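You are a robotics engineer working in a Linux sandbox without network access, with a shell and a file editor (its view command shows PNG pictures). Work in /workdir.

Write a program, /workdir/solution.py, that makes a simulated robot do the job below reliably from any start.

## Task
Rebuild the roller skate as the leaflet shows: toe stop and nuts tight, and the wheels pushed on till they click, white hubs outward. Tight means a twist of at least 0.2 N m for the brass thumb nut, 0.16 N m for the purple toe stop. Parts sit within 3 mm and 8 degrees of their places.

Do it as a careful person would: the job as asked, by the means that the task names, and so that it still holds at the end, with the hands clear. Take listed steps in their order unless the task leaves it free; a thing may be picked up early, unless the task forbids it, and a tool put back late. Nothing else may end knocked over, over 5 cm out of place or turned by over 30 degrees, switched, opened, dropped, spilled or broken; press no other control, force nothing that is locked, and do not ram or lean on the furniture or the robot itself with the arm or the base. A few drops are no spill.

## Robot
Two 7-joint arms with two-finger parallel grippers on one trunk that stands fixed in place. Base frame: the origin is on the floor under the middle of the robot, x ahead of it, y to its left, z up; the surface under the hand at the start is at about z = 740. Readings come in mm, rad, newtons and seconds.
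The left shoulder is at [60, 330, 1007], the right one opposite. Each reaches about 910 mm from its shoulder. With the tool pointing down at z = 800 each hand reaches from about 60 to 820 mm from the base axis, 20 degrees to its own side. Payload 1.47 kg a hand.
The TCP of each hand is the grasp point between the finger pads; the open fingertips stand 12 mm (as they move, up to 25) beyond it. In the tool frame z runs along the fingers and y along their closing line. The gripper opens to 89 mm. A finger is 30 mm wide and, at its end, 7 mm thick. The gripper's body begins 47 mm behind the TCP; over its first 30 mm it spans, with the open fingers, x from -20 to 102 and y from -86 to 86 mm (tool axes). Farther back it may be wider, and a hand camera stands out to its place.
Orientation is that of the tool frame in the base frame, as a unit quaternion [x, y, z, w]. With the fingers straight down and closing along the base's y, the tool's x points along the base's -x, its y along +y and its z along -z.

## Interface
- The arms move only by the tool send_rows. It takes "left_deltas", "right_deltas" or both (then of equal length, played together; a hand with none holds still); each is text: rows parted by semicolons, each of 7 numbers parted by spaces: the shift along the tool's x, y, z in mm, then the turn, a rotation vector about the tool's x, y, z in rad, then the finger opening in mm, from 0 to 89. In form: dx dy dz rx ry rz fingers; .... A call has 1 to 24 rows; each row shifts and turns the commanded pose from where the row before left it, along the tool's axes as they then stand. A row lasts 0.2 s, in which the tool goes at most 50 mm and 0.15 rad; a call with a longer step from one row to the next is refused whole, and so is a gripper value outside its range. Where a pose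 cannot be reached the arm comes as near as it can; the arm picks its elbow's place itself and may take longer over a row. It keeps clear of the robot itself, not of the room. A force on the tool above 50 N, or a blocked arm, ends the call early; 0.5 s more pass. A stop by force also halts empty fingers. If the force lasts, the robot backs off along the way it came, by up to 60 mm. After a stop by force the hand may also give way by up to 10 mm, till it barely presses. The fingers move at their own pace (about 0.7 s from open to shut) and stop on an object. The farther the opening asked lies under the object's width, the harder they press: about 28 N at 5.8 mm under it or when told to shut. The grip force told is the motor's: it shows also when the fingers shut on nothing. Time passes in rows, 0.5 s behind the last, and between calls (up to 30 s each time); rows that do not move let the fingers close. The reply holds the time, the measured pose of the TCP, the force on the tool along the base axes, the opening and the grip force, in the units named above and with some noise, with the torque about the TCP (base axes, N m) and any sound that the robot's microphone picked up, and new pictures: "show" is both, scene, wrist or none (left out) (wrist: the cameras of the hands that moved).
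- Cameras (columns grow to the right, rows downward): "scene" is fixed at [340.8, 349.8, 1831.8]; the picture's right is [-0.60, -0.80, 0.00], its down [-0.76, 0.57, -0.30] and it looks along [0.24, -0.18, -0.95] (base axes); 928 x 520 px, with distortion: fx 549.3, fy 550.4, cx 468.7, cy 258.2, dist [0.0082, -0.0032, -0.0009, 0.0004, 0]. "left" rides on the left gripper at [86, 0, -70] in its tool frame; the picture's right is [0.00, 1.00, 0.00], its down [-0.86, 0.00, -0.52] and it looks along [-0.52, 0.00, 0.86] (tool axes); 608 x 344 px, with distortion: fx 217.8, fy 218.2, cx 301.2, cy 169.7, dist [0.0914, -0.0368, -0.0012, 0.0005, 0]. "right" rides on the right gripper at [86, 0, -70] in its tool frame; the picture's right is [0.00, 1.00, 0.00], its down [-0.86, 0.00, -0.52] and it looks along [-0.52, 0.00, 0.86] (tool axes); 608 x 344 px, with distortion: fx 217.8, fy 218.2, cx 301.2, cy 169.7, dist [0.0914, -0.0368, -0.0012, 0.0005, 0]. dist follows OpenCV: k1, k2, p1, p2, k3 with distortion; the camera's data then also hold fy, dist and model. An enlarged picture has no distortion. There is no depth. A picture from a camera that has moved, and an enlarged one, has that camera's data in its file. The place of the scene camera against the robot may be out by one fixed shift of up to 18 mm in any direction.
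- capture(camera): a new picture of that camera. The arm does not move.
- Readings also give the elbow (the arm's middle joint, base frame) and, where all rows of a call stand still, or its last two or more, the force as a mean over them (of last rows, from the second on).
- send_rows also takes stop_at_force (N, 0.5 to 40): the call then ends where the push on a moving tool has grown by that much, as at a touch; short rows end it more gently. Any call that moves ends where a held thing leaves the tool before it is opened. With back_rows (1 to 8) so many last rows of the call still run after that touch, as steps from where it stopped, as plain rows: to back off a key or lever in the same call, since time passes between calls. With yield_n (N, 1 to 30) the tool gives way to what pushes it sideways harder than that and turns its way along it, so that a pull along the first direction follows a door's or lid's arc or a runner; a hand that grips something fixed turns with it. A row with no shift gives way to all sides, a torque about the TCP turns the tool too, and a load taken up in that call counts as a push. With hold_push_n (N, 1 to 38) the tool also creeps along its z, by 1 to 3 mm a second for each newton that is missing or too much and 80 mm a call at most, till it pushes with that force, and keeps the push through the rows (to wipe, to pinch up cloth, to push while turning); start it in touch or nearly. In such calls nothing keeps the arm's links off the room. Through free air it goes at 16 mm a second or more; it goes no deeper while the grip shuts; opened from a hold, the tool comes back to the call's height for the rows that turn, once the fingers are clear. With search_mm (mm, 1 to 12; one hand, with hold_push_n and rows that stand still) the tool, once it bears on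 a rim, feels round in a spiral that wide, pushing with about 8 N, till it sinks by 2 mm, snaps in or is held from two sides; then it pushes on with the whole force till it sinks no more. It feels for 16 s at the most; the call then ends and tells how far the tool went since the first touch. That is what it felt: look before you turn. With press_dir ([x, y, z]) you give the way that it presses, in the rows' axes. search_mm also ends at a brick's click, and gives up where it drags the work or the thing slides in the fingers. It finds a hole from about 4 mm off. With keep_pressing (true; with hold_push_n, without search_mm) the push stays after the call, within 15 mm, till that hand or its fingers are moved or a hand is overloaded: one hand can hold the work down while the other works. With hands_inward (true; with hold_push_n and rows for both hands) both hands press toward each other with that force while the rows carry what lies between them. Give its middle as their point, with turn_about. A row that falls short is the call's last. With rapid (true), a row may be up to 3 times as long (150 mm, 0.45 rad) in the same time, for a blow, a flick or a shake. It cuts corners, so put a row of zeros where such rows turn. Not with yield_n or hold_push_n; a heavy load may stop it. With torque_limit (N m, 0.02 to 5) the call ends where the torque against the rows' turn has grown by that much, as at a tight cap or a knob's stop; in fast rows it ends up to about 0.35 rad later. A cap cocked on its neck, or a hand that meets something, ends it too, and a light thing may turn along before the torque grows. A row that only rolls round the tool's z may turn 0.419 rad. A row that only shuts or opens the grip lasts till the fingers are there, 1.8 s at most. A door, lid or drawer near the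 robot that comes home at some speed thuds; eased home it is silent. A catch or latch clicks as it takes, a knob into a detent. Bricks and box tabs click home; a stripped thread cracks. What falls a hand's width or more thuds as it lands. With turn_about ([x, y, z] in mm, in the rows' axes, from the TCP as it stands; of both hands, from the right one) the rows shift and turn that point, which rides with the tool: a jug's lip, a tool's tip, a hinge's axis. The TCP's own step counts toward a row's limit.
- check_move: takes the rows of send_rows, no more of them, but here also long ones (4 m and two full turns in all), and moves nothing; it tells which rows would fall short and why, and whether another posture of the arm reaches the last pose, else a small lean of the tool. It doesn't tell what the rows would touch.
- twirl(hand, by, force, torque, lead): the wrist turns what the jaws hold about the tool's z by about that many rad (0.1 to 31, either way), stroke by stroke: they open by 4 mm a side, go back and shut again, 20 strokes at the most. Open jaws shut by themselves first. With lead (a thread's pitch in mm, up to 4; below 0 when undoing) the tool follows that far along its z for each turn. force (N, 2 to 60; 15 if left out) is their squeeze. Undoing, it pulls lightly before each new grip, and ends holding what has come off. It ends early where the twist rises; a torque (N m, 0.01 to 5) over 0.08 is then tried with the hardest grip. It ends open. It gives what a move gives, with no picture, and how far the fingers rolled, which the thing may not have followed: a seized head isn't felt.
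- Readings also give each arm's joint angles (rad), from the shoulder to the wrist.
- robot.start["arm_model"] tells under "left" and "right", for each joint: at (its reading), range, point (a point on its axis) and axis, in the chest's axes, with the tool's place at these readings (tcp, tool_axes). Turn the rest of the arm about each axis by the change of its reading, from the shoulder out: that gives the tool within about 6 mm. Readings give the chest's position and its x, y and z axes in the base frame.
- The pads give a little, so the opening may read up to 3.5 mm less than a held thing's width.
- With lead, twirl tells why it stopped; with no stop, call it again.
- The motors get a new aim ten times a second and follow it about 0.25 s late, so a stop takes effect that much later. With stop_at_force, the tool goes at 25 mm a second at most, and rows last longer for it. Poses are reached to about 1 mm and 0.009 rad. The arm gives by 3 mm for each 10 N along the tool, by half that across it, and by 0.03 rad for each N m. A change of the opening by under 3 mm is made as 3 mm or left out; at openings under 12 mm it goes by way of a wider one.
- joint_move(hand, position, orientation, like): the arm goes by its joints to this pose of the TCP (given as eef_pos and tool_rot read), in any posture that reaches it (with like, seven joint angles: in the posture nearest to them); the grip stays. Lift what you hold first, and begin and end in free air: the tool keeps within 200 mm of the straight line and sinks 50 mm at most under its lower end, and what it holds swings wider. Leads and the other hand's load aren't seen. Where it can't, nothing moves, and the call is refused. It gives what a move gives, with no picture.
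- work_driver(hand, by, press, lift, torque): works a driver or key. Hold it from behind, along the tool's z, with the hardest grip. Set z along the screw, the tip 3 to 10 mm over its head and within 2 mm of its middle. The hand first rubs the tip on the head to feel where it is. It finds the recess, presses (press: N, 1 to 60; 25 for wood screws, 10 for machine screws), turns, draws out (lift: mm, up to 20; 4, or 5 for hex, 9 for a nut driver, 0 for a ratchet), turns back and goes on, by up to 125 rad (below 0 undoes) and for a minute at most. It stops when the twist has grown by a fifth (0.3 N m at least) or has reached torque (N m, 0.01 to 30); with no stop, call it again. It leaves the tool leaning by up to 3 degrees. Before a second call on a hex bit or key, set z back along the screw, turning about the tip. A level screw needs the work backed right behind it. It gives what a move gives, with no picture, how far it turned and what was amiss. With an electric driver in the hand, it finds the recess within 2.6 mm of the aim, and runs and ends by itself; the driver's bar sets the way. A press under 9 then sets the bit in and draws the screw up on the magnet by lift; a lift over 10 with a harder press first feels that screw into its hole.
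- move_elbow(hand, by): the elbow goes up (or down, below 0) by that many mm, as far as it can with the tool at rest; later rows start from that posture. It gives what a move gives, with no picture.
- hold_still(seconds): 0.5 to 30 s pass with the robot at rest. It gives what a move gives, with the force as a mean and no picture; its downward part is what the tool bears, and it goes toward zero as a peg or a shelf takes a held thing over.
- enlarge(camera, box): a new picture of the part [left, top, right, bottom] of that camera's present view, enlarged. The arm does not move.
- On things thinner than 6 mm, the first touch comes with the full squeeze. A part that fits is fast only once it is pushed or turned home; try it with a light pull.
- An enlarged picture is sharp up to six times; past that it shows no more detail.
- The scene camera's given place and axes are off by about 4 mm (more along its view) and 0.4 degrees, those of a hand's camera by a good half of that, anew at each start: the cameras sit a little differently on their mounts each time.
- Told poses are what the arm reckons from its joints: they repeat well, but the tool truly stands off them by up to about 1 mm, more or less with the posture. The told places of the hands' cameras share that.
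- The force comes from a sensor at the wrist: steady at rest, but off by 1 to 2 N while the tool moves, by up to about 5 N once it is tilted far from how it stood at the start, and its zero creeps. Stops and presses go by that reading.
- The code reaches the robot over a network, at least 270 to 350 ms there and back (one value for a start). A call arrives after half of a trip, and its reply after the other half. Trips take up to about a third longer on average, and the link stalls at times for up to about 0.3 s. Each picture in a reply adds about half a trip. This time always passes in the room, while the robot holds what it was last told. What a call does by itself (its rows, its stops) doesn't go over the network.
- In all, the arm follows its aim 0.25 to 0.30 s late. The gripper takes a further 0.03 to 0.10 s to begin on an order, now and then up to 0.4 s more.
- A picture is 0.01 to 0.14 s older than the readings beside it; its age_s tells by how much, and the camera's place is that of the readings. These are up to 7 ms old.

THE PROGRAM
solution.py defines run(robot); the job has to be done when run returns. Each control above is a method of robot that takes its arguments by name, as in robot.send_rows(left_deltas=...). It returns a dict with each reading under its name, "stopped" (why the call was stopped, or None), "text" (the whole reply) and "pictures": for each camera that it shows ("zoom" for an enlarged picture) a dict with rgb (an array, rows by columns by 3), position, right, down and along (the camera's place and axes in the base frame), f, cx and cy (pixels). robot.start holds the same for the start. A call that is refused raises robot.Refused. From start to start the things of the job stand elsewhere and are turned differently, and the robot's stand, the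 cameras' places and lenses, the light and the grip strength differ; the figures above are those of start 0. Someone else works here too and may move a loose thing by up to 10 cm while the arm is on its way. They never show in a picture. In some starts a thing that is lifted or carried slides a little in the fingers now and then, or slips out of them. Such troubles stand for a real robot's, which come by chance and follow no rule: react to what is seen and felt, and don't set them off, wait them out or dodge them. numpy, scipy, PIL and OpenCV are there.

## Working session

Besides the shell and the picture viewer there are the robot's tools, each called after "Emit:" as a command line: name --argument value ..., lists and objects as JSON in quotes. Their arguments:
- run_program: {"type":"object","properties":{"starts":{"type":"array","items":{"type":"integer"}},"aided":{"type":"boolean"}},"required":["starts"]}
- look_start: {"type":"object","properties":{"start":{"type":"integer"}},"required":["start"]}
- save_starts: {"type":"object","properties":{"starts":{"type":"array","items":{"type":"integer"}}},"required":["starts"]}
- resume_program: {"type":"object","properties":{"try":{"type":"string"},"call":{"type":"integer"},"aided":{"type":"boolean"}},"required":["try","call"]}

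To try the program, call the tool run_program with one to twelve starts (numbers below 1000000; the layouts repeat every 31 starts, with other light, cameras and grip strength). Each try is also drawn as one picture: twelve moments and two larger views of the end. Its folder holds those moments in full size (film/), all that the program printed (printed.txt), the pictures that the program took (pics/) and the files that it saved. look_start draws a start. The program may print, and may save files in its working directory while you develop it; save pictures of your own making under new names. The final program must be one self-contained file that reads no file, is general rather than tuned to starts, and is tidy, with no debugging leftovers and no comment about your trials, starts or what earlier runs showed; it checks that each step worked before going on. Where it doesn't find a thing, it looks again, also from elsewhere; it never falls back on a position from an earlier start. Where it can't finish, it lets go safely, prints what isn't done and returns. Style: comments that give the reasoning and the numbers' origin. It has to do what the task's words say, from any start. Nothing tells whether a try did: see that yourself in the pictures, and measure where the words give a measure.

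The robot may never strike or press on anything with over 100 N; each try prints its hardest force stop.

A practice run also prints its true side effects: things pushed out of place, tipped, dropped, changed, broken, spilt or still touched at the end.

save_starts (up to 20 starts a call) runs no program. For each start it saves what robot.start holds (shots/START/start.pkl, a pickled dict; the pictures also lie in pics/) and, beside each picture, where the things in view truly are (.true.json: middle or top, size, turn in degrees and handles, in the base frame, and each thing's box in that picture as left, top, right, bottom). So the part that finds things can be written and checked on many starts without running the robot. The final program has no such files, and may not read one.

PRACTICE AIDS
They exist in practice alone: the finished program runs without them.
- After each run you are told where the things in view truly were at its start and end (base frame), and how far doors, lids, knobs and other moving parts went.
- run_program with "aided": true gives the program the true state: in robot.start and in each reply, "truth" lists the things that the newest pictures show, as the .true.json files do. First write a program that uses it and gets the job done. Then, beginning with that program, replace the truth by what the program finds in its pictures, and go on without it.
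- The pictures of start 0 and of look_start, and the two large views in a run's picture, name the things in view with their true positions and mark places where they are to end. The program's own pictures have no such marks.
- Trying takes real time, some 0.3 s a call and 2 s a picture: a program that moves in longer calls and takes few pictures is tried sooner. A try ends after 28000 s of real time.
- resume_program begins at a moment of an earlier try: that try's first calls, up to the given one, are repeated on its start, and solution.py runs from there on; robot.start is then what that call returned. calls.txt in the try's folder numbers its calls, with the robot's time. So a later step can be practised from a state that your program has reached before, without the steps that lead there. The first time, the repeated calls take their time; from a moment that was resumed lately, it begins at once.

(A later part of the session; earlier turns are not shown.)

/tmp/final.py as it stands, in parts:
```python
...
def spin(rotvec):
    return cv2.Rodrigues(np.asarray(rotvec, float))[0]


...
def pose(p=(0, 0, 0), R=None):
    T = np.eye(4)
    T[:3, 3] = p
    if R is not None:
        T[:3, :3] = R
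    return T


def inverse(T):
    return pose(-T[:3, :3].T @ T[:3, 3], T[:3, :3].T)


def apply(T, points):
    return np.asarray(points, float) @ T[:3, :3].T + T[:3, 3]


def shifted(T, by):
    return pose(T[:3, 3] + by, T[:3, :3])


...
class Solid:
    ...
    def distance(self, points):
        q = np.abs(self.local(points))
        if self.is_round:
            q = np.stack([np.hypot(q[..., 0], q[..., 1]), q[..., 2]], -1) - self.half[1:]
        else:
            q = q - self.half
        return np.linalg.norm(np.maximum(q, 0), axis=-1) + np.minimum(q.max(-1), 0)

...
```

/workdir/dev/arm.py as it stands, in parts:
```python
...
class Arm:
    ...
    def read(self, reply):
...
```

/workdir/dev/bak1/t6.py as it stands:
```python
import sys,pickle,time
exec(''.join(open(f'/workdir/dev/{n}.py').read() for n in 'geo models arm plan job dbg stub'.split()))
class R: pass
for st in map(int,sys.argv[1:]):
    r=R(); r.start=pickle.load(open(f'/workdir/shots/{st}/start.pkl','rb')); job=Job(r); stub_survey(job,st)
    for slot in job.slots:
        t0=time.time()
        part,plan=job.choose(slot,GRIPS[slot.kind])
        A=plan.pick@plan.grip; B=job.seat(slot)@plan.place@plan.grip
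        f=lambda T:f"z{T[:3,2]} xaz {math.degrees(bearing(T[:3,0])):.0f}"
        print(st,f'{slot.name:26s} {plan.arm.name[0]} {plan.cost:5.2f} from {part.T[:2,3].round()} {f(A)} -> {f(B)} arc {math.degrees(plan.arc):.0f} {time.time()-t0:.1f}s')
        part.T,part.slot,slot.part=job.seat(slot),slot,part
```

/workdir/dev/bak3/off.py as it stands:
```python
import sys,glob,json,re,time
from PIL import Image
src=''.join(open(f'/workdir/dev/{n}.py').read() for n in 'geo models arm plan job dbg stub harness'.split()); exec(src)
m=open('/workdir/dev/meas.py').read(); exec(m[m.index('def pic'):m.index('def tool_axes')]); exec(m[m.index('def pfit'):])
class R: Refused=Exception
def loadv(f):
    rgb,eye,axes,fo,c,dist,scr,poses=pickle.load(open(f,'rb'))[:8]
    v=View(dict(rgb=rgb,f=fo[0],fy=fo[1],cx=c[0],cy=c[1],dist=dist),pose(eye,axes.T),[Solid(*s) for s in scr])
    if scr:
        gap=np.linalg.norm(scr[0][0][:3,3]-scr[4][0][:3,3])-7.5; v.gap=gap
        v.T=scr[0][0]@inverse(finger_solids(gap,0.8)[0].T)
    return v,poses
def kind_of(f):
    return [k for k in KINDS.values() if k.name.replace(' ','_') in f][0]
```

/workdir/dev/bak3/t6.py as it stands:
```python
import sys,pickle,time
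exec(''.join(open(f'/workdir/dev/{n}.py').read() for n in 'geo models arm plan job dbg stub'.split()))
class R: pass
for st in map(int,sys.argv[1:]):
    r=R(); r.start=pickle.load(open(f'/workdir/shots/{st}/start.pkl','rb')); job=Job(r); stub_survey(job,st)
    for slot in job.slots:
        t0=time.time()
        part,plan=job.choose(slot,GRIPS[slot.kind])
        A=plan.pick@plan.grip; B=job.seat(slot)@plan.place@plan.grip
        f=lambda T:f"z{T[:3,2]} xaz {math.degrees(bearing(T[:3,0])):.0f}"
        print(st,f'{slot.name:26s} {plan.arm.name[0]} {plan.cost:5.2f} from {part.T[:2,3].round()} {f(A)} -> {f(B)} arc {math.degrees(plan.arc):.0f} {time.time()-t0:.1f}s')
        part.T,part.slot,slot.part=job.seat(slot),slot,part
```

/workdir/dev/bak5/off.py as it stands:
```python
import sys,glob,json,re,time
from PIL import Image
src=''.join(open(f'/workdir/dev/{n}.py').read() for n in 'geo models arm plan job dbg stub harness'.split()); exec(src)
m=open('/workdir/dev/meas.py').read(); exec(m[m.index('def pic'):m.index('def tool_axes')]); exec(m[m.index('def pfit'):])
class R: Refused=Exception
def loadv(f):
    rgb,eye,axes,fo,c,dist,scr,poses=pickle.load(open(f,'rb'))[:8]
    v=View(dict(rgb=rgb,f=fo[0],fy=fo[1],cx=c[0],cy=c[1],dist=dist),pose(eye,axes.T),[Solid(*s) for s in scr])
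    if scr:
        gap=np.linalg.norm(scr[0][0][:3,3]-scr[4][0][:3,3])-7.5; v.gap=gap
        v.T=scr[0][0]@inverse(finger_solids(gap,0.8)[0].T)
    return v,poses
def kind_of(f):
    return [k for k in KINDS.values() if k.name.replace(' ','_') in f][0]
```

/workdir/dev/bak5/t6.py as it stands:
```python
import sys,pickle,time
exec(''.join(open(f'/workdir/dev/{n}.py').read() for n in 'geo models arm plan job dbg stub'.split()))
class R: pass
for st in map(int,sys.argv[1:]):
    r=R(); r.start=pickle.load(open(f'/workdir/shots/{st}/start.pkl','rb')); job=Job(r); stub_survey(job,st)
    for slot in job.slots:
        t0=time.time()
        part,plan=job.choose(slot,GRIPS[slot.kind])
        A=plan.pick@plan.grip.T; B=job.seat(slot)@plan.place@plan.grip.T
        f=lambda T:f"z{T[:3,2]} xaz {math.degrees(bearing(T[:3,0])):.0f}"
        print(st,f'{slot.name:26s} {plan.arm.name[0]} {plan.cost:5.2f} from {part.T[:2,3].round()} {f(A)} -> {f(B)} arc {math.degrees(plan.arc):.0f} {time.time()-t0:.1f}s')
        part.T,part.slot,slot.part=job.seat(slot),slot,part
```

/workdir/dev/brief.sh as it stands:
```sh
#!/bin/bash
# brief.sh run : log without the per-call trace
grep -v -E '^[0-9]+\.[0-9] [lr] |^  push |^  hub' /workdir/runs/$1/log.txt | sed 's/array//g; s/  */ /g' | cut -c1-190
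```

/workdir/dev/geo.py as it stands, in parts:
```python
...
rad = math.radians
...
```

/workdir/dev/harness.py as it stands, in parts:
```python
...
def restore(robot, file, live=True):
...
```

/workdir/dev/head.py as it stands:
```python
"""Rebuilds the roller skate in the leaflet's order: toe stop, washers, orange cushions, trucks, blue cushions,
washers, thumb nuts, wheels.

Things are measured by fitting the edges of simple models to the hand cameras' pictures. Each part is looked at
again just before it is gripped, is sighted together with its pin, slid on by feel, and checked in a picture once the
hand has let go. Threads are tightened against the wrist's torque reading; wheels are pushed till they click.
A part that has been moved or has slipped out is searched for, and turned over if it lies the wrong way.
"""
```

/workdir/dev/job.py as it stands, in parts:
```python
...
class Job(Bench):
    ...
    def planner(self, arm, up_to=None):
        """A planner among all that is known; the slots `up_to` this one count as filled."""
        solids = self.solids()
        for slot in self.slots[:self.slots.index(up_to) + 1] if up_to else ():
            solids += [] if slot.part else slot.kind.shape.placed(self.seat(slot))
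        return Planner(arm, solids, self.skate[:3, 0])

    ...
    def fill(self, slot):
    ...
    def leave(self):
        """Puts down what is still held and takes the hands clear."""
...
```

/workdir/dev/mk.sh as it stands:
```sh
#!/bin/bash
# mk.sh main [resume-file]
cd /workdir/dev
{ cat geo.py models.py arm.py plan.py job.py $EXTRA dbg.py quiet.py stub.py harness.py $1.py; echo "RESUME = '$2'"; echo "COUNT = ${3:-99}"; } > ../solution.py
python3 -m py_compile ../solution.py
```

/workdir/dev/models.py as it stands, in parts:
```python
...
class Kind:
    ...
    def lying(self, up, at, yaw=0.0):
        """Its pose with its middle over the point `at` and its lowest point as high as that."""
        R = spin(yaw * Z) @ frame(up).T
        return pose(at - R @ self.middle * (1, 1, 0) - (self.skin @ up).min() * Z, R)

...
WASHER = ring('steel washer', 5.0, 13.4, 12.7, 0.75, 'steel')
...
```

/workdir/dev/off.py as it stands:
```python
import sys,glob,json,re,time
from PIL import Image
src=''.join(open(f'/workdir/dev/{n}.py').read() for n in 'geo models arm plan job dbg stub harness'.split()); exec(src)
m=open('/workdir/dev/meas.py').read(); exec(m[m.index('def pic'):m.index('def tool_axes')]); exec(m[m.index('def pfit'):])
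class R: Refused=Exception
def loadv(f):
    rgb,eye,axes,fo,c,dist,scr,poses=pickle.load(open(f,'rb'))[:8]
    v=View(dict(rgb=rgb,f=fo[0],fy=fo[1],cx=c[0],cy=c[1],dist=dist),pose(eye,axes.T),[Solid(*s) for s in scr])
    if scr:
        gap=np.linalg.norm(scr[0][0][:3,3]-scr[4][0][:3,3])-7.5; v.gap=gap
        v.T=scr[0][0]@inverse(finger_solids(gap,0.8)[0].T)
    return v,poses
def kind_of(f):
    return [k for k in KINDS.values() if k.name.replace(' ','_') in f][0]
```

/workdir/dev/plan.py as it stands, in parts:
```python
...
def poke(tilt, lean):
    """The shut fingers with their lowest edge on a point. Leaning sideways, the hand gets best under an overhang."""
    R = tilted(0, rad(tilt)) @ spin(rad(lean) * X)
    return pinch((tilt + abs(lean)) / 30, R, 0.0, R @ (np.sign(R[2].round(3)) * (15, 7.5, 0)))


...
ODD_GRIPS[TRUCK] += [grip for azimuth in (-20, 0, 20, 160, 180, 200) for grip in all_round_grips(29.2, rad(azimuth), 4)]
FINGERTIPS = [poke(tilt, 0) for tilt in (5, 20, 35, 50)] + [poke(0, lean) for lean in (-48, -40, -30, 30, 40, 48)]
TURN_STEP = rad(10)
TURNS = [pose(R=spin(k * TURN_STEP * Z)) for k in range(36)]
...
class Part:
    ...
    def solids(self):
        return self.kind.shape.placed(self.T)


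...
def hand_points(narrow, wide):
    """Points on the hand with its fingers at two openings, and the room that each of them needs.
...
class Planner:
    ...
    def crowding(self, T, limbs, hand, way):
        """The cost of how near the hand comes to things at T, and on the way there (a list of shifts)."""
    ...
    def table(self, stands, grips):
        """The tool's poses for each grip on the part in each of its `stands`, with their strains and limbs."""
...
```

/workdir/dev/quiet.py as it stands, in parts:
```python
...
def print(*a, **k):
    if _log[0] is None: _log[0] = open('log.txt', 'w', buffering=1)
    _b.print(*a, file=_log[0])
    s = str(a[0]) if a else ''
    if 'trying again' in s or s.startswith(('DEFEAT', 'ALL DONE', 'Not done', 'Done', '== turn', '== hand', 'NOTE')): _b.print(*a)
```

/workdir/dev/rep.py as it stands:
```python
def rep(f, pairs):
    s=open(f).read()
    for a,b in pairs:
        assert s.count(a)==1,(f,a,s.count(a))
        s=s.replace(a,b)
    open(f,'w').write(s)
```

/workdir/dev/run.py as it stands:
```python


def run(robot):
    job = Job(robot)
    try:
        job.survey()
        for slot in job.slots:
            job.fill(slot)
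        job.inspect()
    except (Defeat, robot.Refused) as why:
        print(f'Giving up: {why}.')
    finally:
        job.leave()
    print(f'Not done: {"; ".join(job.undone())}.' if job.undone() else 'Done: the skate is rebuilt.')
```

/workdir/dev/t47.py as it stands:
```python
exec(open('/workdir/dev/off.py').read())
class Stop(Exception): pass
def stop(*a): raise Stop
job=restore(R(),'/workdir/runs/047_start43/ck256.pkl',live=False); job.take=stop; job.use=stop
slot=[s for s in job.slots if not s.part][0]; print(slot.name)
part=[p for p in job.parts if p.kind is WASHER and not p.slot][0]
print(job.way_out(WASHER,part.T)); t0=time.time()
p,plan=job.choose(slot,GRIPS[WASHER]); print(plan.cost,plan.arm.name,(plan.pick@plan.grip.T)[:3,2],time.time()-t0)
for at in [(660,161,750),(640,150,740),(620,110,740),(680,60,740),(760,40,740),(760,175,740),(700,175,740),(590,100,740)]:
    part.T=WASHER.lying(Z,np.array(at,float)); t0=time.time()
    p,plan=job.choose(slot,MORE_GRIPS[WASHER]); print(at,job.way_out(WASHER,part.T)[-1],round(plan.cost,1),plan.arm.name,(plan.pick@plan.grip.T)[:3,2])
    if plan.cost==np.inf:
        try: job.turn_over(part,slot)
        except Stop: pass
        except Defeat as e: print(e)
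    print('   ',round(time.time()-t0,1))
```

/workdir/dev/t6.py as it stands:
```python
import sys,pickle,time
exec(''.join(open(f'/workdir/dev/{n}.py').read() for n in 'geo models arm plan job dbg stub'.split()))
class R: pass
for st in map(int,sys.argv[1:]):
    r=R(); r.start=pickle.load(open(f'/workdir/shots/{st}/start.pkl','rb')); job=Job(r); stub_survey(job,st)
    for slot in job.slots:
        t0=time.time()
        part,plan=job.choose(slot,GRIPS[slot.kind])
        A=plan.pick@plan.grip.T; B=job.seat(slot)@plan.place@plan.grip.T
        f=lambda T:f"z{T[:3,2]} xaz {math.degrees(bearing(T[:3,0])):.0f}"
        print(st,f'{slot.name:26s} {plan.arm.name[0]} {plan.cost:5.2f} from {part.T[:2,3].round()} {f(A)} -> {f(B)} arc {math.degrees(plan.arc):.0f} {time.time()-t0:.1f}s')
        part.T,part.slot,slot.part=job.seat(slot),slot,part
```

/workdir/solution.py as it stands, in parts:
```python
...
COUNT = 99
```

```bash
cd /workdir/dev; cat > t48.py <<'EOF'
exec(open('/workdir/dev/off.py').read())
job=restore(R(),'/workdir/runs/047_start43/ck256.pkl',live=False)
print(job.skate.round(2))
part=[p for p in job.parts if p.kind is WASHER and not p.slot][0]
part.T=None
for at in [(660,161,750),(640,150,740),(620,110,740),(680,60,740),(760,40,740)]:
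    T=WASHER.lying(Z,np.array(at,float)); top=T[:3,3]+2.5*Z
    print(at, apply(inverse(job.skate),top).round())
    stands=[shifted(turn, top+3*Z) for turn in TURNS]
    for arm in job.arms:
        pl=job.planner(arm)
        row=[]
        for g,poses,costs,limbs in pl.table(stands,FINGERTIPS):
            hand=hand_points(6,6)
            cr=np.array([pl.crowding(T,l,hand,[0*Z]) for T,l in zip(poses,limbs)])
            row.append(f'{(costs<np.inf).sum()}/{(cr<np.inf).sum()}/{(costs+cr<np.inf).sum()}')
        print('  ',arm.name,row)
EOF
python3 t48.py
```

```text
[[  1.    -0.01  -0.   717.21]
 [  0.01   1.     0.   108.82]
 [  0.    -0.     1.   902.29]
 [  0.     0.     0.     1.  ]]
(660, 161, 750) [ -57.   53. -147.]
   left ['34/0/0', '34/0/0', '24/0/0', '21/3/3', '17/2/2', '18/0/0', '22/0/0', '21/0/0', '17/0/0', '17/3/2']
   right ['0/0/0', '5/0/0', '11/0/0', '13/3/0', '10/2/0', '11/0/0', '11/0/0', '11/0/0', '10/0/0', '10/3/0']
(640, 150, 740) [ -77.   42. -157.]
   left ['34/0/0', '33/0/0', '25/0/0', '22/0/0', '16/0/0', '20/0/0', '23/0/0', '23/0/0', '20/0/0', '16/0/0']
   right ['0/0/0', '11/0/0', '13/0/0', '13/0/0', '10/0/0', '11/0/0', '12/0/0', '12/0/0', '11/0/0', '10/0/0']
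(620, 110, 740) [ -97.    2. -157.]
   left ['33/0/0', '33/0/0', '26/0/0', '22/0/0', '17/0/0', '20/0/0', '23/0/0', '23/0/0', '20/0/0', '17/0/0']
   right ['15/0/0', '17/0/0', '17/0/0', '16/0/0', '12/0/0', '13/0/0', '14/0/0', '14/0/0', '12/0/0', '12/0/0']
(680, 60, 740) [ -38.  -49. -157.]
   left ['34/0/0', '22/0/0', '20/0/0', '18/0/0', '13/0/0', '13/0/0', '16/0/0', '17/0/0', '14/0/0', '14/0/0']
   right ['0/0/0', '14/0/0', '15/0/0', '15/0/0', '12/0/0', '12/0/0', '13/0/0', '13/0/0', '12/0/0', '11/0/0']
(760, 40, 740) [  42.  -69. -157.]
   left ['0/0/0', '10/0/0', '13/0/0', '13/0/0', '10/0/0', '11/3/0', '12/0/0', '13/0/0', '11/5/0', '11/0/0']
   right ['0/0/0', '0/0/0', '9/0/0', '11/0/0', '9/1/0', '10/3/0', '9/0/0', '9/0/0', '11/5/0', '10/1/0']
```

View /workdir/start0/pics/000_scene.png

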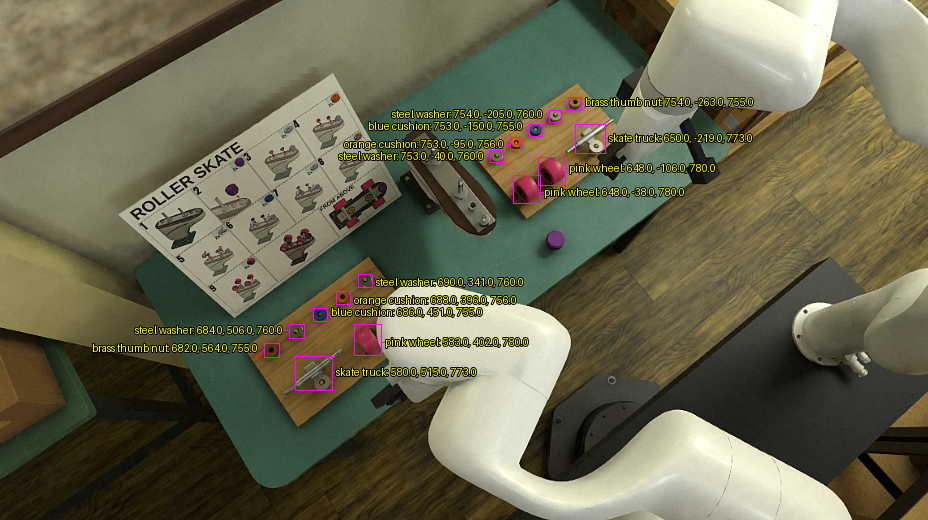

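```bash
cd /workdir/dev; sed -i 's/^job=restore/FINGERTIPS=[poke(t,l) for t,l in [(50,0),(60,0),(68,0),(74,0),(0,55),(0,-55),(0,62),(0,-62),(45,35),(45,-35)]]\njob=restore/' t48.py; python3 t48.py
```

```text
[[  1.    -0.01  -0.   717.21]
 [  0.01   1.     0.   108.82]
 [  0.    -0.     1.   902.29]
 [  0.     0.     0.     1.  ]]
(660, 161, 750) [ -57.   53. -147.]
   left ['21/3/3', '20/5/4', '19/0/0', '16/0/0', '14/1/0', '14/0/0', '14/0/0', '14/0/0', '19/4/4', '19/4/4']
   right ['13/3/0', '13/5/0', '13/0/0', '12/0/0', '10/1/0', '10/0/0', '10/0/0', '10/0/0', '12/4/0', '12/4/0']
(640, 150, 740) [ -77.   42. -157.]
   left ['22/0/0', '20/0/0', '19/0/0', '15/0/0', '14/0/0', '15/0/0', '13/0/0', '14/0/0', '19/0/0', '18/0/0']
   right ['13/0/0', '13/0/0', '13/0/0', '13/0/0', '10/0/0', '10/0/0', '10/0/0', '10/0/0', '14/0/0', '14/0/0']
(620, 110, 740) [ -97.    2. -157.]
   left ['22/0/0', '21/0/0', '18/0/0', '15/0/0', '15/0/0', '14/0/0', '14/0/0', '14/0/0', '19/0/0', '19/0/0']
   right ['16/0/0', '15/0/0', '15/0/0', '14/0/0', '11/0/0', '12/0/0', '11/0/0', '11/0/0', '16/0/0', '16/0/0']
(680, 60, 740) [ -38.  -49. -157.]
   left ['18/0/0', '17/0/0', '16/0/0', '14/0/0', '14/0/0', '13/0/0', '12/0/0', '11/0/0', '17/0/0', '17/0/0']
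   right ['15/0/0', '15/0/0', '14/0/0', '14/0/0', '11/0/0', '11/0/0', '11/0/0', '10/0/0', '15/0/0', '15/0/0']
(760, 40, 740) [  42.  -69. -157.]
   left ['13/0/0', '13/0/0', '13/0/0', '13/0/0', '10/0/0', '10/0/0', '10/0/0', '9/0/0', '13/1/0', '13/2/0']
   right ['11/0/0', '11/0/0', '11/0/0', '11/0/0', '9/0/0', '9/0/0', '9/0/0', '8/0/0', '11/1/0', '11/2/0']
```

```bash
cd /workdir/dev; cat >> t48.py <<'EOF'
print([b[:3,3].round() for b in job.boards])
for at,az in [((620,110,740),0),((640,150,740),-40),((680,60,740),60)]:
  top=np.array(at)+8*Z
  for t in (50,60,68,74):
    g=poke(t,0); T=shifted(pose(R=spin(rad(az)*Z)),top)@g.T
    if T[:3,2]@spin(rad(az)*Z)[:,0]<0: T=shifted(pose(R=spin(rad(az+180)*Z)),top)@g.T
    loc,needs=hand_points(6,6); pts=apply(T,loc)
    r=[((s.distance(pts)/needs).min(),k,(s.distance(pts)/needs).argmin()) for k,s in enumerate(job.solids())]
    print(at,t,T[:3,2].round(2),[(round(a,2),job.solids()[k].T[:3,3].round().tolist(),loc[i].round().tolist(),needs[i].round(1)) for a,k,i in sorted(r)[:2]])
EOF
python3 t48.py | tail -13
```

```text
[array([663., 293., 751.]), array([ 789., -164.,  751.])]
(620, 110, 740) 50 [ 0.77  0.   -0.64] [(np.float64(-2.76), [629.0, 108.0, 878.0], [88.0, 15.0, -64.0], np.float64(5.4)), (np.float64(-0.24), [606.0, 108.0, 909.0], [103.0, 0.0, -81.0], np.float64(6.4))]
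(620, 110, 740) 60 [ 0.87  0.   -0.5 ] [(np.float64(-1.76), [629.0, 108.0, 878.0], [88.0, 0.0, -64.0], np.float64(5.4)), (np.float64(0.9), [708.0, 109.0, 901.0], [103.0, -15.0, -64.0], np.float64(5.4))]
(620, 110, 740) 68 [ 0.93  0.   -0.37] [(np.float64(0.08), [0.0, 0.0, 370.0], [-62.0, -18.0, -72.0], np.float64(5.9)), (np.float64(0.53), [629.0, 108.0, 878.0], [103.0, 0.0, -64.0], np.float64(5.4))]
(620, 110, 740) 74 [ 0.96  0.   -0.28] [(np.float64(-1.8), [0.0, 0.0, 370.0], [-62.0, -18.0, -72.0], np.float64(5.9)), (np.float64(2.52), [609.0, 308.0, 746.0], [-32.0, -50.0, -77.0], np.float64(6.2))]
(640, 150, 740) 50 [ 0.59 -0.49 -0.64] [(np.float64(-2.92), [609.0, 308.0, 746.0], [-15.0, -7.0, 25.0], np.float64(1.0)), (np.float64(-2.35), [629.0, 108.0, 878.0], [88.0, 15.0, -64.0], np.float64(5.4))]
(640, 150, 740) 60 [ 0.66 -0.56 -0.5 ] [(np.float64(-2.86), [609.0, 308.0, 746.0], [-15.0, -7.0, 25.0], np.float64(1.0)), (np.float64(-1.63), [540.0, 200.0, 781.0], [-46.0, 18.0, -72.0], np.float64(5.9))]
(640, 150, 740) 68 [ 0.71 -0.6  -0.37] [(np.float64(-2.81), [609.0, 308.0, 746.0], [-15.0, -7.0, 25.0], np.float64(1.0)), (np.float64(-1.89), [540.0, 200.0, 781.0], [-20.0, 22.0, -77.0], np.float64(6.2))]
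(640, 150, 740) 74 [ 0.74 -0.62 -0.28] [(np.float64(-2.77), [609.0, 308.0, 746.0], [-15.0, -7.0, 25.0], np.float64(1.0)), (np.float64(-1.8), [0.0, 0.0, 370.0], [-62.0, -18.0, -72.0], np.float64(5.9))]
(680, 60, 740) 50 [ 0.38  0.66 -0.64] [(np.float64(-0.64), [734.0, 109.0, 878.0], [88.0, -15.0, -64.0], np.float64(5.4)), (np.float64(-0.64), [691.0, -45.0, 781.0], [-32.0, 50.0, -77.0], np.float64(6.2))]
(680, 60, 740) 60 [ 0.43  0.75 -0.5 ] [(np.float64(-1.5), [691.0, -45.0, 781.0], [-32.0, 50.0, -77.0], np.float64(6.2)), (np.float64(-1.21), [691.0, -45.0, 781.0], [-32.0, 50.0, -77.0], np.float64(6.2))]
(680, 60, 740) 68 [ 0.46  0.8  -0.37] [(np.float64(-2.05), [691.0, -45.0, 781.0], [-10.0, 55.0, -75.0], np.float64(6.1)), (np.float64(-1.7), [691.0, -45.0, 781.0], [-10.0, 55.0, -75.0], np.float64(6.1))]
(680, 60, 740) 74 [ 0.48  0.83 -0.28] [(np.float64(-2.0), [691.0, -45.0, 781.0], [0.0, 55.0, -75.0], np.float64(6.1)), (np.float64(-1.8), [0.0, 0.0, 370.0], [-62.0, -18.0, -72.0], np.float64(5.9))]
```

```bash
cd /workdir/dev; python3 - <<'EOF'
from rep import rep
rep('plan.py',[("FINGERTIPS = [poke(tilt, 0) for tilt in (5, 20, 35, 50)] + [poke(0, lean) for lean in (-48, -40, -30, 30, 40, 48)]",
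"FINGERTIPS = [poke(tilt, lean) for tilt in (5, 25, 45, 58) for lean in (-35, 0, 35)]")])
EOF
python3 t47.py; sed -n 250,275p ../runs/047_start43/calls.txt | cut -c1-150; ./brief.sh 047_start43 | tail -25; cat e14.py
```

```text
upper front steel washer
[array([0., 0., 0.]), array([ 0.,  0., 25.]), array([-0.09, 24.  , 25.  ])]
3.9943124768611544 left [ 0.   -0.77 -0.64] 0.3292427062988281
(660, 161, 750) [-0.14 48.   25.  ] inf left [ 0.  0. -1.]
== turn: drag steel washer left 5.6 [660.   161.   754.62] [60.62 35.    0.  ] [ 0.15 -0.84 -0.53]
    26.5
(640, 150, 740) [-0.13 60.   25.  ] inf left [ 0.  0. -1.]
a steel washer lies where the fingers cannot get at it
    23.7
(620, 110, 740) [-70.9   12.53  25.  ] inf left [ 0.  0. -1.]
a steel washer lies where the fingers cannot get at it
    28.0
(680, 60, 740) [  0.27 -36.    25.  ] inf left [ 0.  0. -1.]
== turn: drag steel washer left 8.4 [680.    60.   744.62] [-60.62 -35.     0.  ] [ 0.69  0.57 -0.43]
    26.3
(760, 40, 740) [  0.17 -24.    25.  ] inf left [ 0.  0. -1.]
a steel washer lies where the fingers cannot get at it
    21.3
(760, 175, 740) [-0.12 36.   25.  ] inf left [ 0.  0. -1.]
== turn: drag steel washer left 7.4 [760.   175.   744.62] [-35.    60.62   0.  ] [ 0.15 -0.84 -0.53]
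    22.4
(700, 175, 740) [-0.08 24.   25.  ] inf left [ 0.  0. -1.]
== turn: drag steel washer left 5.7 [700.   175.   744.62] [35.   60.62  0.  ] [ 0.35 -0.57 -0.74]
    24.7
(590, 100, 740) [-35.21  -7.52  25.  ] inf left [ 0.  0. -1.]
== turn: drag steel washer right 5.1 [590.   100.   744.62] [-70.   0.   0.] [ 0.57  0.58 -0.58]
    34.6
250 550.1 s send_rows
251 551.2 s send_rows
252 552.2 s send_rows
253 553.3 s send_rows
254 554.5 s send_rows
255 556.0 s send_rows
256 556.3 s enlarge
257 560.3 s send_rows
258 562.9 s joint_move
259 566.0 s joint_move
260 568.3 s send_rows
261 568.7 s enlarge
262 572.3 s send_rows
263 573.7 s send_rows
264 576.3 s send_rows
265 577.7 s send_rows
266 580.9 s joint_move
267 582.5 s send_rows
268 582.9 s enlarge
269 583.5 s enlarge
270 586.7 s send_rows
271 587.0 s enlarge
272 604.1 s joint_move
CHECKPOINT 221
== front blue cushion: right cost 2.64 from [ 789.04 -163.89 756.02] z [ 0.35 0.54 -0.77] -> [ 0.63 0.11 -0.77] arc 0
 pick blue cushion 0.75 (([ 789.8 , -163.25, 756.43]), ([0.76, 0.64, 0.4 ]), ([0., 0., 0.]))
 held 0.74 [-0.22 0.1 -0.09] [-0.01 0.11 -0. ] slid 0.77 [-0.32 0.11 -0.99] [-0.11 0.72 -0. ]
 host 0.81 [0.67 2.07 0.27] pin 0.63 [-0.02 0. 0. ]
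 pressed -0.53 [-0.24 -0.6 -0.57]
 seated 0.62 [-0.5 0.24 0.46] [ 0.68 2.13 -0.01]
CHECKPOINT 239
== upper rear steel washer: right cost 4.86 from [795.48 -54.07 761.02] z [ 0.35 0.54 -0.77] -> [ 0.56 0.32 -0.77] arc 0
 pick steel washer 0.81 (([796.13, -53.55, 761.26]), ([0.65, 0.52, 0.24]), ([-0., 0., -0.]))
 held 0.76 [ 0.01 -0.11 -0.05] [0.01 0. 0. ] slid 0.77 [-0.03 -0.1 -0.35] [0.39 0.84 0.04]
 host 0.92 [0.75 1.73 0.41] pin 0.86 [-0. 0. 0.]
 pressed -0.78 [ 0.19 -0.16 -0.75]
 seated 0.73 [-0.12 0.58 -0.7 ] [ 0.11 0.3 -0. ]
CHECKPOINT 256
== upper front steel washer: left cost 5.74 from [644.13 185.01 761.16] z [ 0. -0.77 -0.64] -> [ 0.66 0.39 -0.64] arc 0
 pick steel washer 0.73 (([641.41, 184.95, 761.89]), ([-2.72, -0.06, 0.73]), ([ 0., -0., 0.]))
upper front steel washer: the steel washer slipped out of the fingers; trying again
 wide steel washer [641.9 184.93 755. ] [[658.0, 166.0, 752.0], [767.0, 204.0, 742.0], [798.0, 208.0, 742.0], [565.0, 164.0, 742.0], [764.0, 182.0, 742.0], [766.0, 226.0, 742.0]]
 stray 0.46 [660.36 160.97 755.92] [-0.12 0.09 0.99]
 two looks 0.48 [660.29 161.15 754.02] [ 0. -0. 1.] leaning 0.49 [660.34 161.07 754.17] [0.02 0.03 1. ]
 air 1.5
 room -0.7 True
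DEFEAT a steel washer lies where the fingers cannot get at it
Not done: upper front steel washer not fitted; rear brass thumb nut not fitted; front brass thumb nut not fitted; rear left wheel not fitted; rear right wheel not fitted; front right wheel n

import random
def truth_near(job, part):
    r = job.robot.capture(camera=job.busy.name)
    if 'truth' not in r: return
    L = r['truth']['things'] if isinstance(r['truth'], dict) else r['truth']
    L = [t for t in L if part.kind.name.split()[-1] in t['name']]
    if L and part.T is not None:
        t = min(L, key=lambda t: np.linalg.norm(np.array(t['centre']) - part.T[:3, 3]))
        print('NOTE found', part.kind.name, part.T[:3, 3].round(), 'up', part.T[2, :3].round(2), 'true', t['centre'], t.get('tilt'))
_hunt, _carry = Job.hunt, Job.carry
def hunt(self, part, *a):
    _hunt(self, part, *a); truth_near(self, part)
def carry(self, goal):
    if not DROP: return _carry(self, goal)
    DROP.pop(); arm, part = self.busy, self.held
    h, a, tilt = RNG.uniform(90, 220), RNG.uniform(0, 6.3), RNG.uniform(0, 0.5)
    inward = (self.skate[:3, 3] - arm.aim[:3, 3]) * (1, 1, 0) * RNG.uniform(0, 0.25)
    top = shifted(turned(arm.aim, tilt * spin(a * Z)[:, 0], arm.aim[:3, 3]), h * Z + inward * (h > 190))
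    arm.move(shifted(arm.aim, 5 * Z), shifted(arm.aim, 18 * Z), shifted(arm.aim, 60 * Z), top)
    print('NOTE drop', part.kind.name, arm.T[:3, 3].round(), round(tilt, 2))
    arm.fingers(part.kind.width + 25); arm.fingers(0); self.check_hold()
def run(robot):
    global DROP, RNG
    Job.hunt, Job.carry = hunt, carry
    DROP = []
    ck = find_checkpoint(robot)
    if ck: job = restore(robot, ck)
    else:
        job = Job(Counting(robot, robot.start, 0)); job.survey()
    try:
        for slot in [s for s in job.slots if not s.part][:COUNT]:
            checkpoint(job)
            RNG = random.Random(int(job.boards[0][0, 3] / 5) * 100 + job.slots.index(slot))
            DROP = [1]
            job.fill(slot)
        checkpoint(job)
        print('ALL DONE', [s.name for s in job.slots if (s.kind in THREADS or s.kind is WHEEL) and not s.fast])
    except Defeat as why:
        print('DEFEAT', why)
    job.use(None)
```

```bash
cd /workdir/dev; cat > e20.py <<'EOF'

def run(robot):
    st = '/workdir/runs/047_start43/ck256.pkl'
    job = restore(robot, st, live=False)
    for a in job.arms:
        a.read(robot.start); a.aim = a.T
    job.arms[0].opening = 0
    job.busy = job.arms[0]; job.robot.n = 264
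    part = [p for p in job.parts if p.kind is WASHER and not p.slot][0]
    part.T = None
    try:
        for slot in [s for s in job.slots if not s.part][:COUNT]:
            job.fill(slot)
    except (Defeat, robot.Refused) as why:
        print('DEFEAT', why)
    finally:
        job.leave()
EOF
./mk.sh e20 "" 1; python3 t6.py 3 | tail -5
```

```text
3 front brass thumb nut      r  6.67 from [ 801. -347.] z[ 0.48  0.42 -0.77] xaz 41 -> z[ 0.11  0.63 -0.77] xaz 80 arc 90 0.2s
3 rear left wheel            l  3.44 from [603. 402.] z[ 0.18 -0.22 -0.96] xaz -90 -> z[ 0.49 -0.22 -0.84] xaz -97 arc 0 0.8s
3 rear right wheel           r  4.00 from [ 621. -174.] z[ 0.08  0.27 -0.96] xaz 113 -> z[ 0.63  0.22 -0.75] xaz 98 arc 0 0.6s
3 front right wheel          r  3.36 from [ 646. -238.] z[ 0.16  0.06 -0.98] xaz 111 -> z[ 0.5  -0.   -0.87] xaz 90 arc 0 0.4s
3 front left wheel           l  3.20 from [606. 334.] z[ 0.18 -0.22 -0.96] xaz -90 -> z[ 0.84 -0.22 -0.49] xaz -101 arc 0 0.2s
```

Emit:
resume_program --try "047_start43" --call 264

```text
start 43: the program ran to its end; ended at 875 s after 110 calls; force stops 0; side effects: none; picture: runs/048_start43/film.png
truly, at the start (base frame, mm): steel washer middle [643.0, 185.0, 760.0], turned -100.0 degrees; orange cushion middle [652.0, 240.0, 756.0], turned -100.0 degrees; blue cushion middle [662.0, 294.0, 755.0], turned -100.0 degrees; steel washer middle [671.0, 348.0, 760.0], turned -100.0 degrees; skate truck middle [571.0, 379.0, 773.0], turned -10.0 degrees; steel washer middle [797.0, -55.0, 760.0], turned -93.0 degrees; orange cushion middle [793.0, -109.0, 756.0], turned -93.0 degrees; blue cushion middle [790.0, -164.0, 755.0], turned -93.0 degrees; steel washer middle [787.0, -219.0,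 760.0], turned -93.0 degrees; skate truck middle [683.0, -226.0, 773.0], turned -3.0 degrees; pink wheel middle [539.0, 200.0, 780.0], turned -30.0 degrees; pink wheel middle [550.0, 267.0, 780.0], turned -30.0 degrees; brass thumb nut middle [681.0, 405.0, 755.0], turned -100.0 degrees; pink wheel middle [692.0, -46.0, 780.0], turned -116.0 degrees; pink wheel middle [688.0, -113.0, 780.0], turned -116.0 degrees; brass thumb nut middle [784.0, -277.0, 755.0], turned -93.0 degrees
truly, at the end (base frame, mm): steel washer middle [677.0, 110.0, 946.0], turned 175.0 degrees; orange cushion middle [760.0, 109.0, 921.0], turned -58.0 degrees; blue cushion middle [760.0, 110.0, 938.0], turned -83.0 degrees; steel washer middle [759.0, 110.0, 912.0], turned -69.0 degrees; skate truck middle [663.0, 111.0, 926.0], turned -179.0 degrees; steel washer middle [759.0, 110.0, 946.0], turned -118.0 degrees; orange cushion middle [676.0, 111.0, 921.0], turned -79.0 degrees; blue cushion middle [676.0, 110.0, 938.0], turned -138.0 degrees; steel washer middle [676.0, 110.0, 912.0], turned -31.0 degrees; skate truck middle [772.0, 110.0, 926.0], turned 0.0 degrees; pink wheel middle [538.0, 201.0, 780.0], turned -10.0 degrees; pink wheel middle [550.0, 268.0, 780.0], turned 170.0 degrees; brass thumb nut middle [681.0, 405.0, 755.0], turned -100.0 degrees; pink wheel middle [692.0, -46.0, 780.0], turned -175.0 degrees; pink wheel middle [688.0, -113.0, 780.0], turned -141.0 degrees; brass thumb nut middle [784.0, -277.0, 755.0], turned -93.0 degrees
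== turn: drag steel washer left 5.5 [660.94 161.11 754.64] [60.62 35.    0.  ] [ 0.15 -0.84 -0.53]
== turn: drag steel washer left 4.1 [683.43 184.94 754.75] [35.   60.62  0.  ] [ 0.26 -0.51 -0.82]
== turn: drag steel washer left 4.9 [696.82 184.7  744.63] [35.   60.62  0.  ] [ 0.26 -0.51 -0.82]
```

```bash
cd /workdir/dev; ./brief.sh 048_start43; grep -A22 -m1 'turn: drag' ../runs/048_start43/log.txt | cut -c1-200; ls ../runs/048_start43
```

```text
 wide steel washer [644.13 185.01 755. ] [[661.0, 167.0, 752.0], [767.0, 203.0, 742.0], [800.0, 208.0, 742.0], [764.0, 181.0, 742.0], [766.0, 225.0, 742.0], [788.0, 248.0, 742.0]]
 stray 0.46 [660.47 160.94 756.36] [-0.01 0.11 0.99]
 two looks 0.48 [660.27 161.06 752.68] [ 0. -0. 1.] leaning 0.49 [660.57 160.92 752.18] [0.02 0.04 1. ]
 air 0.2
 room -0.7 True
 stray 0.49 [768.96 201.26 742.5 ] [-0.94 0.02 0.34]
 two looks 0.31 [770.57 217.78 741.83] [1. 0. 0.] leaning 0.51 [769.44 210.91 741.33] [-0.97 0.01 0.25]
 air -11.9
 room -11.9 False
 stray 0.37 [802.49 212.09 742.3 ] [-0.84 -0.06 0.54]
 two looks 0.23 [791.28 209.11 778.7 ] [ 1. -0. 0.] leaning 0.34 [788.02 209.32 779.35] [-0.88 -0.13 0.45]
 air 26.6
 room 26.6 True
 stray 0.48 [769.24 201.53 741.51] [-0.94 0.02 0.34]
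 two looks 0.34 [771.96 200.91 736.12] [1. 0. 0.] leaning 0.5 [769.69 206.24 739.46] [-0.97 0.01 0.25]
 air -13.7
 room -13.7 False
 stray 0.49 [769.12 201.02 742.27] [-0.94 0.02 0.34]
 two looks 0.34 [771.41 200.53 738.1 ] [ 1. -0. -0.] leaning 0.51 [768.84 203.21 742.45] [-0.97 0.02 0.25]
 air -10.8
 room -10.8 False
 stray 0.33 [806.87 249.27 742.04] [-0.57 -0.06 0.82]
 two looks 0.22 [795.06 247.06 775.44] [ 1. -0. -0.] leaning 0.27 [793.11 245.46 775.66] [-0.98 0. 0.19]
 air 22.3
 room 22.3 False
 wide steel washer [736.74 200.92 755. ] [[769.0, 208.0, 742.0], [792.0, 207.0, 742.0], [658.0, 157.0, 752.0], [767.0, 185.0, 742.0], [806.0, 252.0, 742.0], [785.0, 290.0, 742.0]]
 stray 0.58 [769.02 216.94 742.1 ] [-0.99 0.01 0.16]
 two looks 0.32 [768.03 233.14 740.86] [1. 0. 0.] leaning 0.52 [769.75 232.01 742.27] [-0.99 0.01 0.17]
 air -11.0
 room -11.0 False
 stray 0.4 [793.16 209.81 741.57] [-0.81 -0.1 0.58]
 two looks 0.38 [805.53 215.34 728.54] [1. 0. 0.] leaning 0.35 [796.55 208.77 729.9 ] [-0.94 0. 0.35]
 air -24.6
 room -24.6 False
 stray 0.65 [660.49 160.15 751.78] [-0.11 -0.15 0.98]
 two looks 0.48 [660.9 161.08 752.28] [ 0. -0. 1.] leaning 0.5 [660.92 160.98 752.25] [0.03 0.02 1. ]
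 air -0.2
 room -0.7 True
== turn: drag steel washer left 5.5 [660.94 161.11 754.64] [60.62 35. 0. ] [ 0.15 -0.84 -0.53]
 wide steel washer [721.57 196.11 755. ] [[697.0, 185.0, 742.0], [769.0, 207.0, 742.0], [793.0, 207.0, 742.0], [766.0, 185.0, 742.0], [807.0, 252.0, 742.0], [785.0, 246.0, 742.0]]
 stray 0.64 [692.69 182.72 742.05] [-0.36 0.04 0.93]
 two looks 0.45 [693.48 182.92 747.76] [ 0. -0. 1.] leaning 0.64 [693.08 183.15 747.75] [-0.42 0.05 0.91]
 air 0.1
 room -0.4 True
== turn: drag steel washer left 4.1 [683.43 184.94 754.75] [35. 60.62 0. ] [ 0.26 -0.51 -0.82]
 wide steel washer [728.08 243.77 755. ] [[697.0, 186.0, 742.0], [793.0, 203.0, 742.0], [768.0, 208.0, 742.0], [783.0, 245.0, 742.0], [806.0, 245.0, 742.0], [785.0, 286.0, 742.0]]
 stray 0.69 [696.84 184.24 742.39] [-0.08 -0.12 0.99]
 two looks 0.54 [696.78 184.62 741.97] [ 0. -0. 1.] leaning 0.55 [696.79 184.58 741.96] [0.04 0.01 1. ]
 air -0.5
 room 0.0 True
== turn: drag steel washer left 4.9 [696.82 184.7 744.63] [35. 60.62 0. ] [ 0.26 -0.51 -0.82]
 wide steel washer [731.82 245.32 755. ] [[732.0, 244.0, 742.0], [793.0, 204.0, 742.0], [801.0, 326.0, 742.0], [783.0, 242.0, 742.0], [806.0, 246.0, 742.0], [786.0, 287.0, 742.0]]
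 stray 0.69 [731.3 243.9 745.31] [-0.03 0. 1. ]
 two looks 0.62 [731.35 244.1 742.1 ] [ 0. -0. 1.] leaning 0.62 [731.38 244.09 742.24] [-0. 0.03 1. ]
 air -0.4
 room 0.0 True
== upper front steel washer: left cost 2.89 from [731.35 244.1 742.51] z [ 0.63 -0.11 -0.77] -> [ 0.56 0.32 -0.77] arc 0
 pick steel washer 0.69 (([730.69, 243.43, 744.19]), ([-0.66, -0.67, 1.68]), ([0., 0., 0.]))
 held 0.63 [ 0.48 -0.4 0.17] [0.01 0.05 0. ] slid 0.66 [ 0.45 -0.42 0.35] [-0.29 2.85 -0.04]
 host 0.79 [0.16 0.28 1.2 ] pin 0.66 [ 0. -0.03 0.01]
 pressed 15.35 [ 0.28 -0.1 15.55]
 felt -1.07 [ 2.31 0.05 -1.07]
 seated 0.62 [ 1.02 -0.79 -0.37] [ 0.06 -0.2 0. ]
== turn: drag steel washer left 5.5 [660.94 161.11 754.64] [60.62 35.    0.  ] [ 0.15 -0.84 -0.53]
687.1 l fingers<drag<turn_over p[ 470.1  196.4 1045.7] F[ 0.2 -0.1  0. ] M[0.01 0.02 0.02] g0.0 q0.2 -0.5 0.1 2.4 -0.0 0.7 0.2
690.4 l swing<drag<turn_over p[ 719.6  209.  1045.8] F[ 0.1 -0.3 -0.3] M[-0.02  0.02  0.04] g0.0 q-0.4 0.6 0.4 1.3 0.8 1.2 -1.7
693.1 l move<drag<turn_over p[719.4 208.6 789. ] F[-0.1 -0.3 -0.7] M[-0.05  0.    0.05] g0.0 q-0.4 1.0 0.4 1.4 0.9 1.0 -2.1
695.4 l move<drag<turn_over p[658.5 174.  789.1] F[-0.2 -0.3 -0.7] M[-0.06  0.    0.06] g0.0 q-0.4 0.8 0.5 1.7 1.0 0.8 -2.2
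697.6 l press<drag<turn_over p[659.1 173.6 779.8] F[-2.1  0.9  7.3] M[-0.06  0.08 -0.04] g0.0 q-0.4 0.8 0.5 1.7 1.0 0.8 -2.3
698.7 l move<ease<press p[658.3 174.5 779.8] F[ 0.3 -0.5  0.4] M[-0.03  0.02  0.03] g0.0 q-0.4 0.8 0.5 1.7 1.0 0.8 -2.3
704.3 l move<drag<turn_over p[718.7 208.7 765.7] F[-2.1 -0.6  3.2] M[-0.11  0.04  0.03] g0.0 q-0.4 1.0 0.4 1.4 0.9 0.9 -2.1
707.6 l move<rise<use p[ 691.2  213.7 1043. ] F[-0.1 -0.3 -0.5] M[-0.04  0.01  0.05] g0.0 q-0.5 0.5 0.5 1.5 0.8 1.2 -1.8
710.7 l swing<overlook<sightings p[ 677.1  204.9 1044.7] F[-0.1  0.  -0.3] M[-0.01 -0.04  0.02] g0.0 q0.2 0.2 0.0 1.8 -0.0 0.7 0.0
713.3 l fingers<overlook<sightings p[ 676.5  205.9 1045. ] F[ 0.2 -0.4  0. ] M[0.04 0.02 0.03] g88.8 q0.2 0.2 0.0 1.8 -0.0 0.7 0.0
  wide steel washer [721.57 196.11 755.  ] [[697.0, 185.0, 742.0], [769.0, 207.0, 742.0], [793.0, 207.0, 742.0], [766.0, 185.0, 742.0], [807.0, 252.0, 742.0], [785.0, 246.0, 742.0]]
  stray 0.64 [692.69 182.72 742.05] [-0.36  0.04  0.93]
717.4 l move<measure<sightings p[ 502.5  219.8 1044.7] F[ 0.  -0.3 -0.1] M[ 0.03 -0.01  0.02] g88.8 q0.2 -0.4 0.0 2.4 -0.0 0.7 0.1
  two looks 0.45 [693.48 182.92 747.76] [ 0. -0.  1.] leaning 0.64 [693.08 183.15 747.75] [-0.42  0.05  0.91]
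  air 0.1
  room -0.4 True
== turn: drag steel washer left 4.1 [683.43 184.94 754.75] [35.   60.62  0.  ] [ 0.26 -0.51 -0.82]
742.0 l fingers<drag<turn_over p[ 502.7  219.8 1044.7] F[ 0.1 -0.2 -0.3] M[ 0.02 -0.01  0.03] g0.0 q0.2 -0.4 0.0 2.4 -0.0 0.7 0.1
744.3 l swing<drag<turn_over p[ 727.7  256.8 1045.7] F[-0.1  0.  -0.8] M[-0.05 -0.03  0.03] g0.0 q-0.2 0.5 0.2 1.3 0.5 1.1 0.1
746.9 l move<drag<turn_over p[727.6 257.2 789.1] F[ 0.4 -0.2 -0.6] M[-0.01  0.04  0.01] g0.0 q-0.2 0.8 0.3 1.6 0.6 0.6 -0.2
749.2 l move<drag<turn_over p[692.7 197.2 789.6] F[ 0.4  0.  -0.8] M[-0.06  0.02  0.  ] g0.0 q-0.2 0.7 0.4 1.8 0.7 0.5 -0.2
751.4 l press<drag<turn_over p[693.8 196.3 778.1] F[0.2 0.1 4.7] M[-0.05  0.    0.06] g0.0 q-0.2 0.7 0.4 1.8 0.7 0.5 -0.2
calls.txt
f001_wide_steel_washer.jpg
f002_stray_steel_washer.jpg
f003_stray2_steel_washer.jpg
f004_stray2_steel_washer.jpg
f005_stray_steel_washer.jpg
f006_stray2_steel_washer.jpg
f007_stray2_steel_washer.jpg
f008_stray_steel_washer.jpg
f009_stray2_steel_washer.jpg
f010_stray2_steel_washer.jpg
f011_stray_steel_washer.jpg
f012_stray2_steel_washer.jpg
f013_stray2_steel_washer.jpg
f014_stray_steel_washer.jpg
f015_stray2_steel_washer.jpg
f016_stray2_steel_washer.jpg
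f017_stray_steel_washer.jpg
f018_stray2_steel_washer.jpg
f019_stray2_steel_washer.jpg
f020_wide_steel_washer.jpg
f021_stray_steel_washer.jpg
f022_stray2_steel_washer.jpg
f023_stray2_steel_washer.jpg
f024_stray_steel_washer.jpg
f025_stray2_steel_washer.jpg
f026_stray2_steel_washer.jpg
f027_stray_steel_washer.jpg
f028_stray2_steel_washer.jpg
f029_stray2_steel_washer.jpg
f030_wide_steel_washer.jpg
f031_stray_steel_washer.jpg
f032_stray2_steel_washer.jpg
f033_stray2_steel_washer.jpg
f034_wide_steel_washer.jpg
f035_stray_steel_washer.jpg
f036_stray2_steel_washer.jpg
f037_stray2_steel_washer.jpg
f038_wide_steel_washer.jpg
f039_stray_steel_washer.jpg
f040_stray2_steel_washer.jpg
f041_stray2_steel_washer.jpg
f042_pick_steel_washer.jpg
f043_sight_upper_front_steel_washer.jpg
f044_seated_upper_front_steel_washer.jpg
film
film.png
log.txt
pics
printed.txt
solution.py
v001_wide_steel_washer.pkl
v002_stray_steel_washer.pkl
v003_stray2_steel_washer.pkl
v004_stray2_steel_washer.pkl
v005_stray_steel_washer.pkl
v006_stray2_steel_washer.pkl
v007_stray2_steel_washer.pkl
v008_stray_steel_washer.pkl
v009_stray2_steel_washer.pkl
v010_stray2_steel_washer.pkl
v011_stray_steel_washer.pkl
v012_stray2_steel_washer.pkl
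v013_stray2_steel_washer.pkl
v014_stray_steel_washer.pkl
v015_stray2_steel_washer.pkl
v016_stray2_steel_washer.pkl
v017_stray_steel_washer.pkl
v018_stray2_steel_washer.pkl
v019_stray2_steel_washer.pkl
v020_wide_steel_washer.pkl
v021_stray_steel_washer.pkl
v022_stray2_steel_washer.pkl
v023_stray2_steel_washer.pkl
v024_stray_steel_washer.pkl
v025_stray2_steel_washer.pkl
v026_stray2_steel_washer.pkl
v027_stray_steel_washer.pkl
v028_stray2_steel_washer.pkl
v029_stray2_steel_washer.pkl
v030_wide_steel_washer.pkl
v031_stray_steel_washer.pkl
v032_stray2_steel_washer.pkl
v033_stray2_steel_washer.pkl
v034_wide_steel_washer.pkl
v035_stray_steel_washer.pkl
v036_stray2_steel_washer.pkl
v037_stray2_steel_washer.pkl
v038_wide_steel_washer.pkl
v039_stray_steel_washer.pkl
v040_stray2_steel_washer.pkl
v041_stray2_steel_washer.pkl
v042_pick_steel_washer.pkl
v043_sight_upper_front_steel_washer.pkl
v044_seated_upper_front_steel_washer.pkl
```

```bash
cd /workdir/dev; mkdir -p bak8; cp head.py geo.py models.py arm.py plan.py job.py run.py bak8/; ./mk.sh main ""
```

```text
(no output)
```

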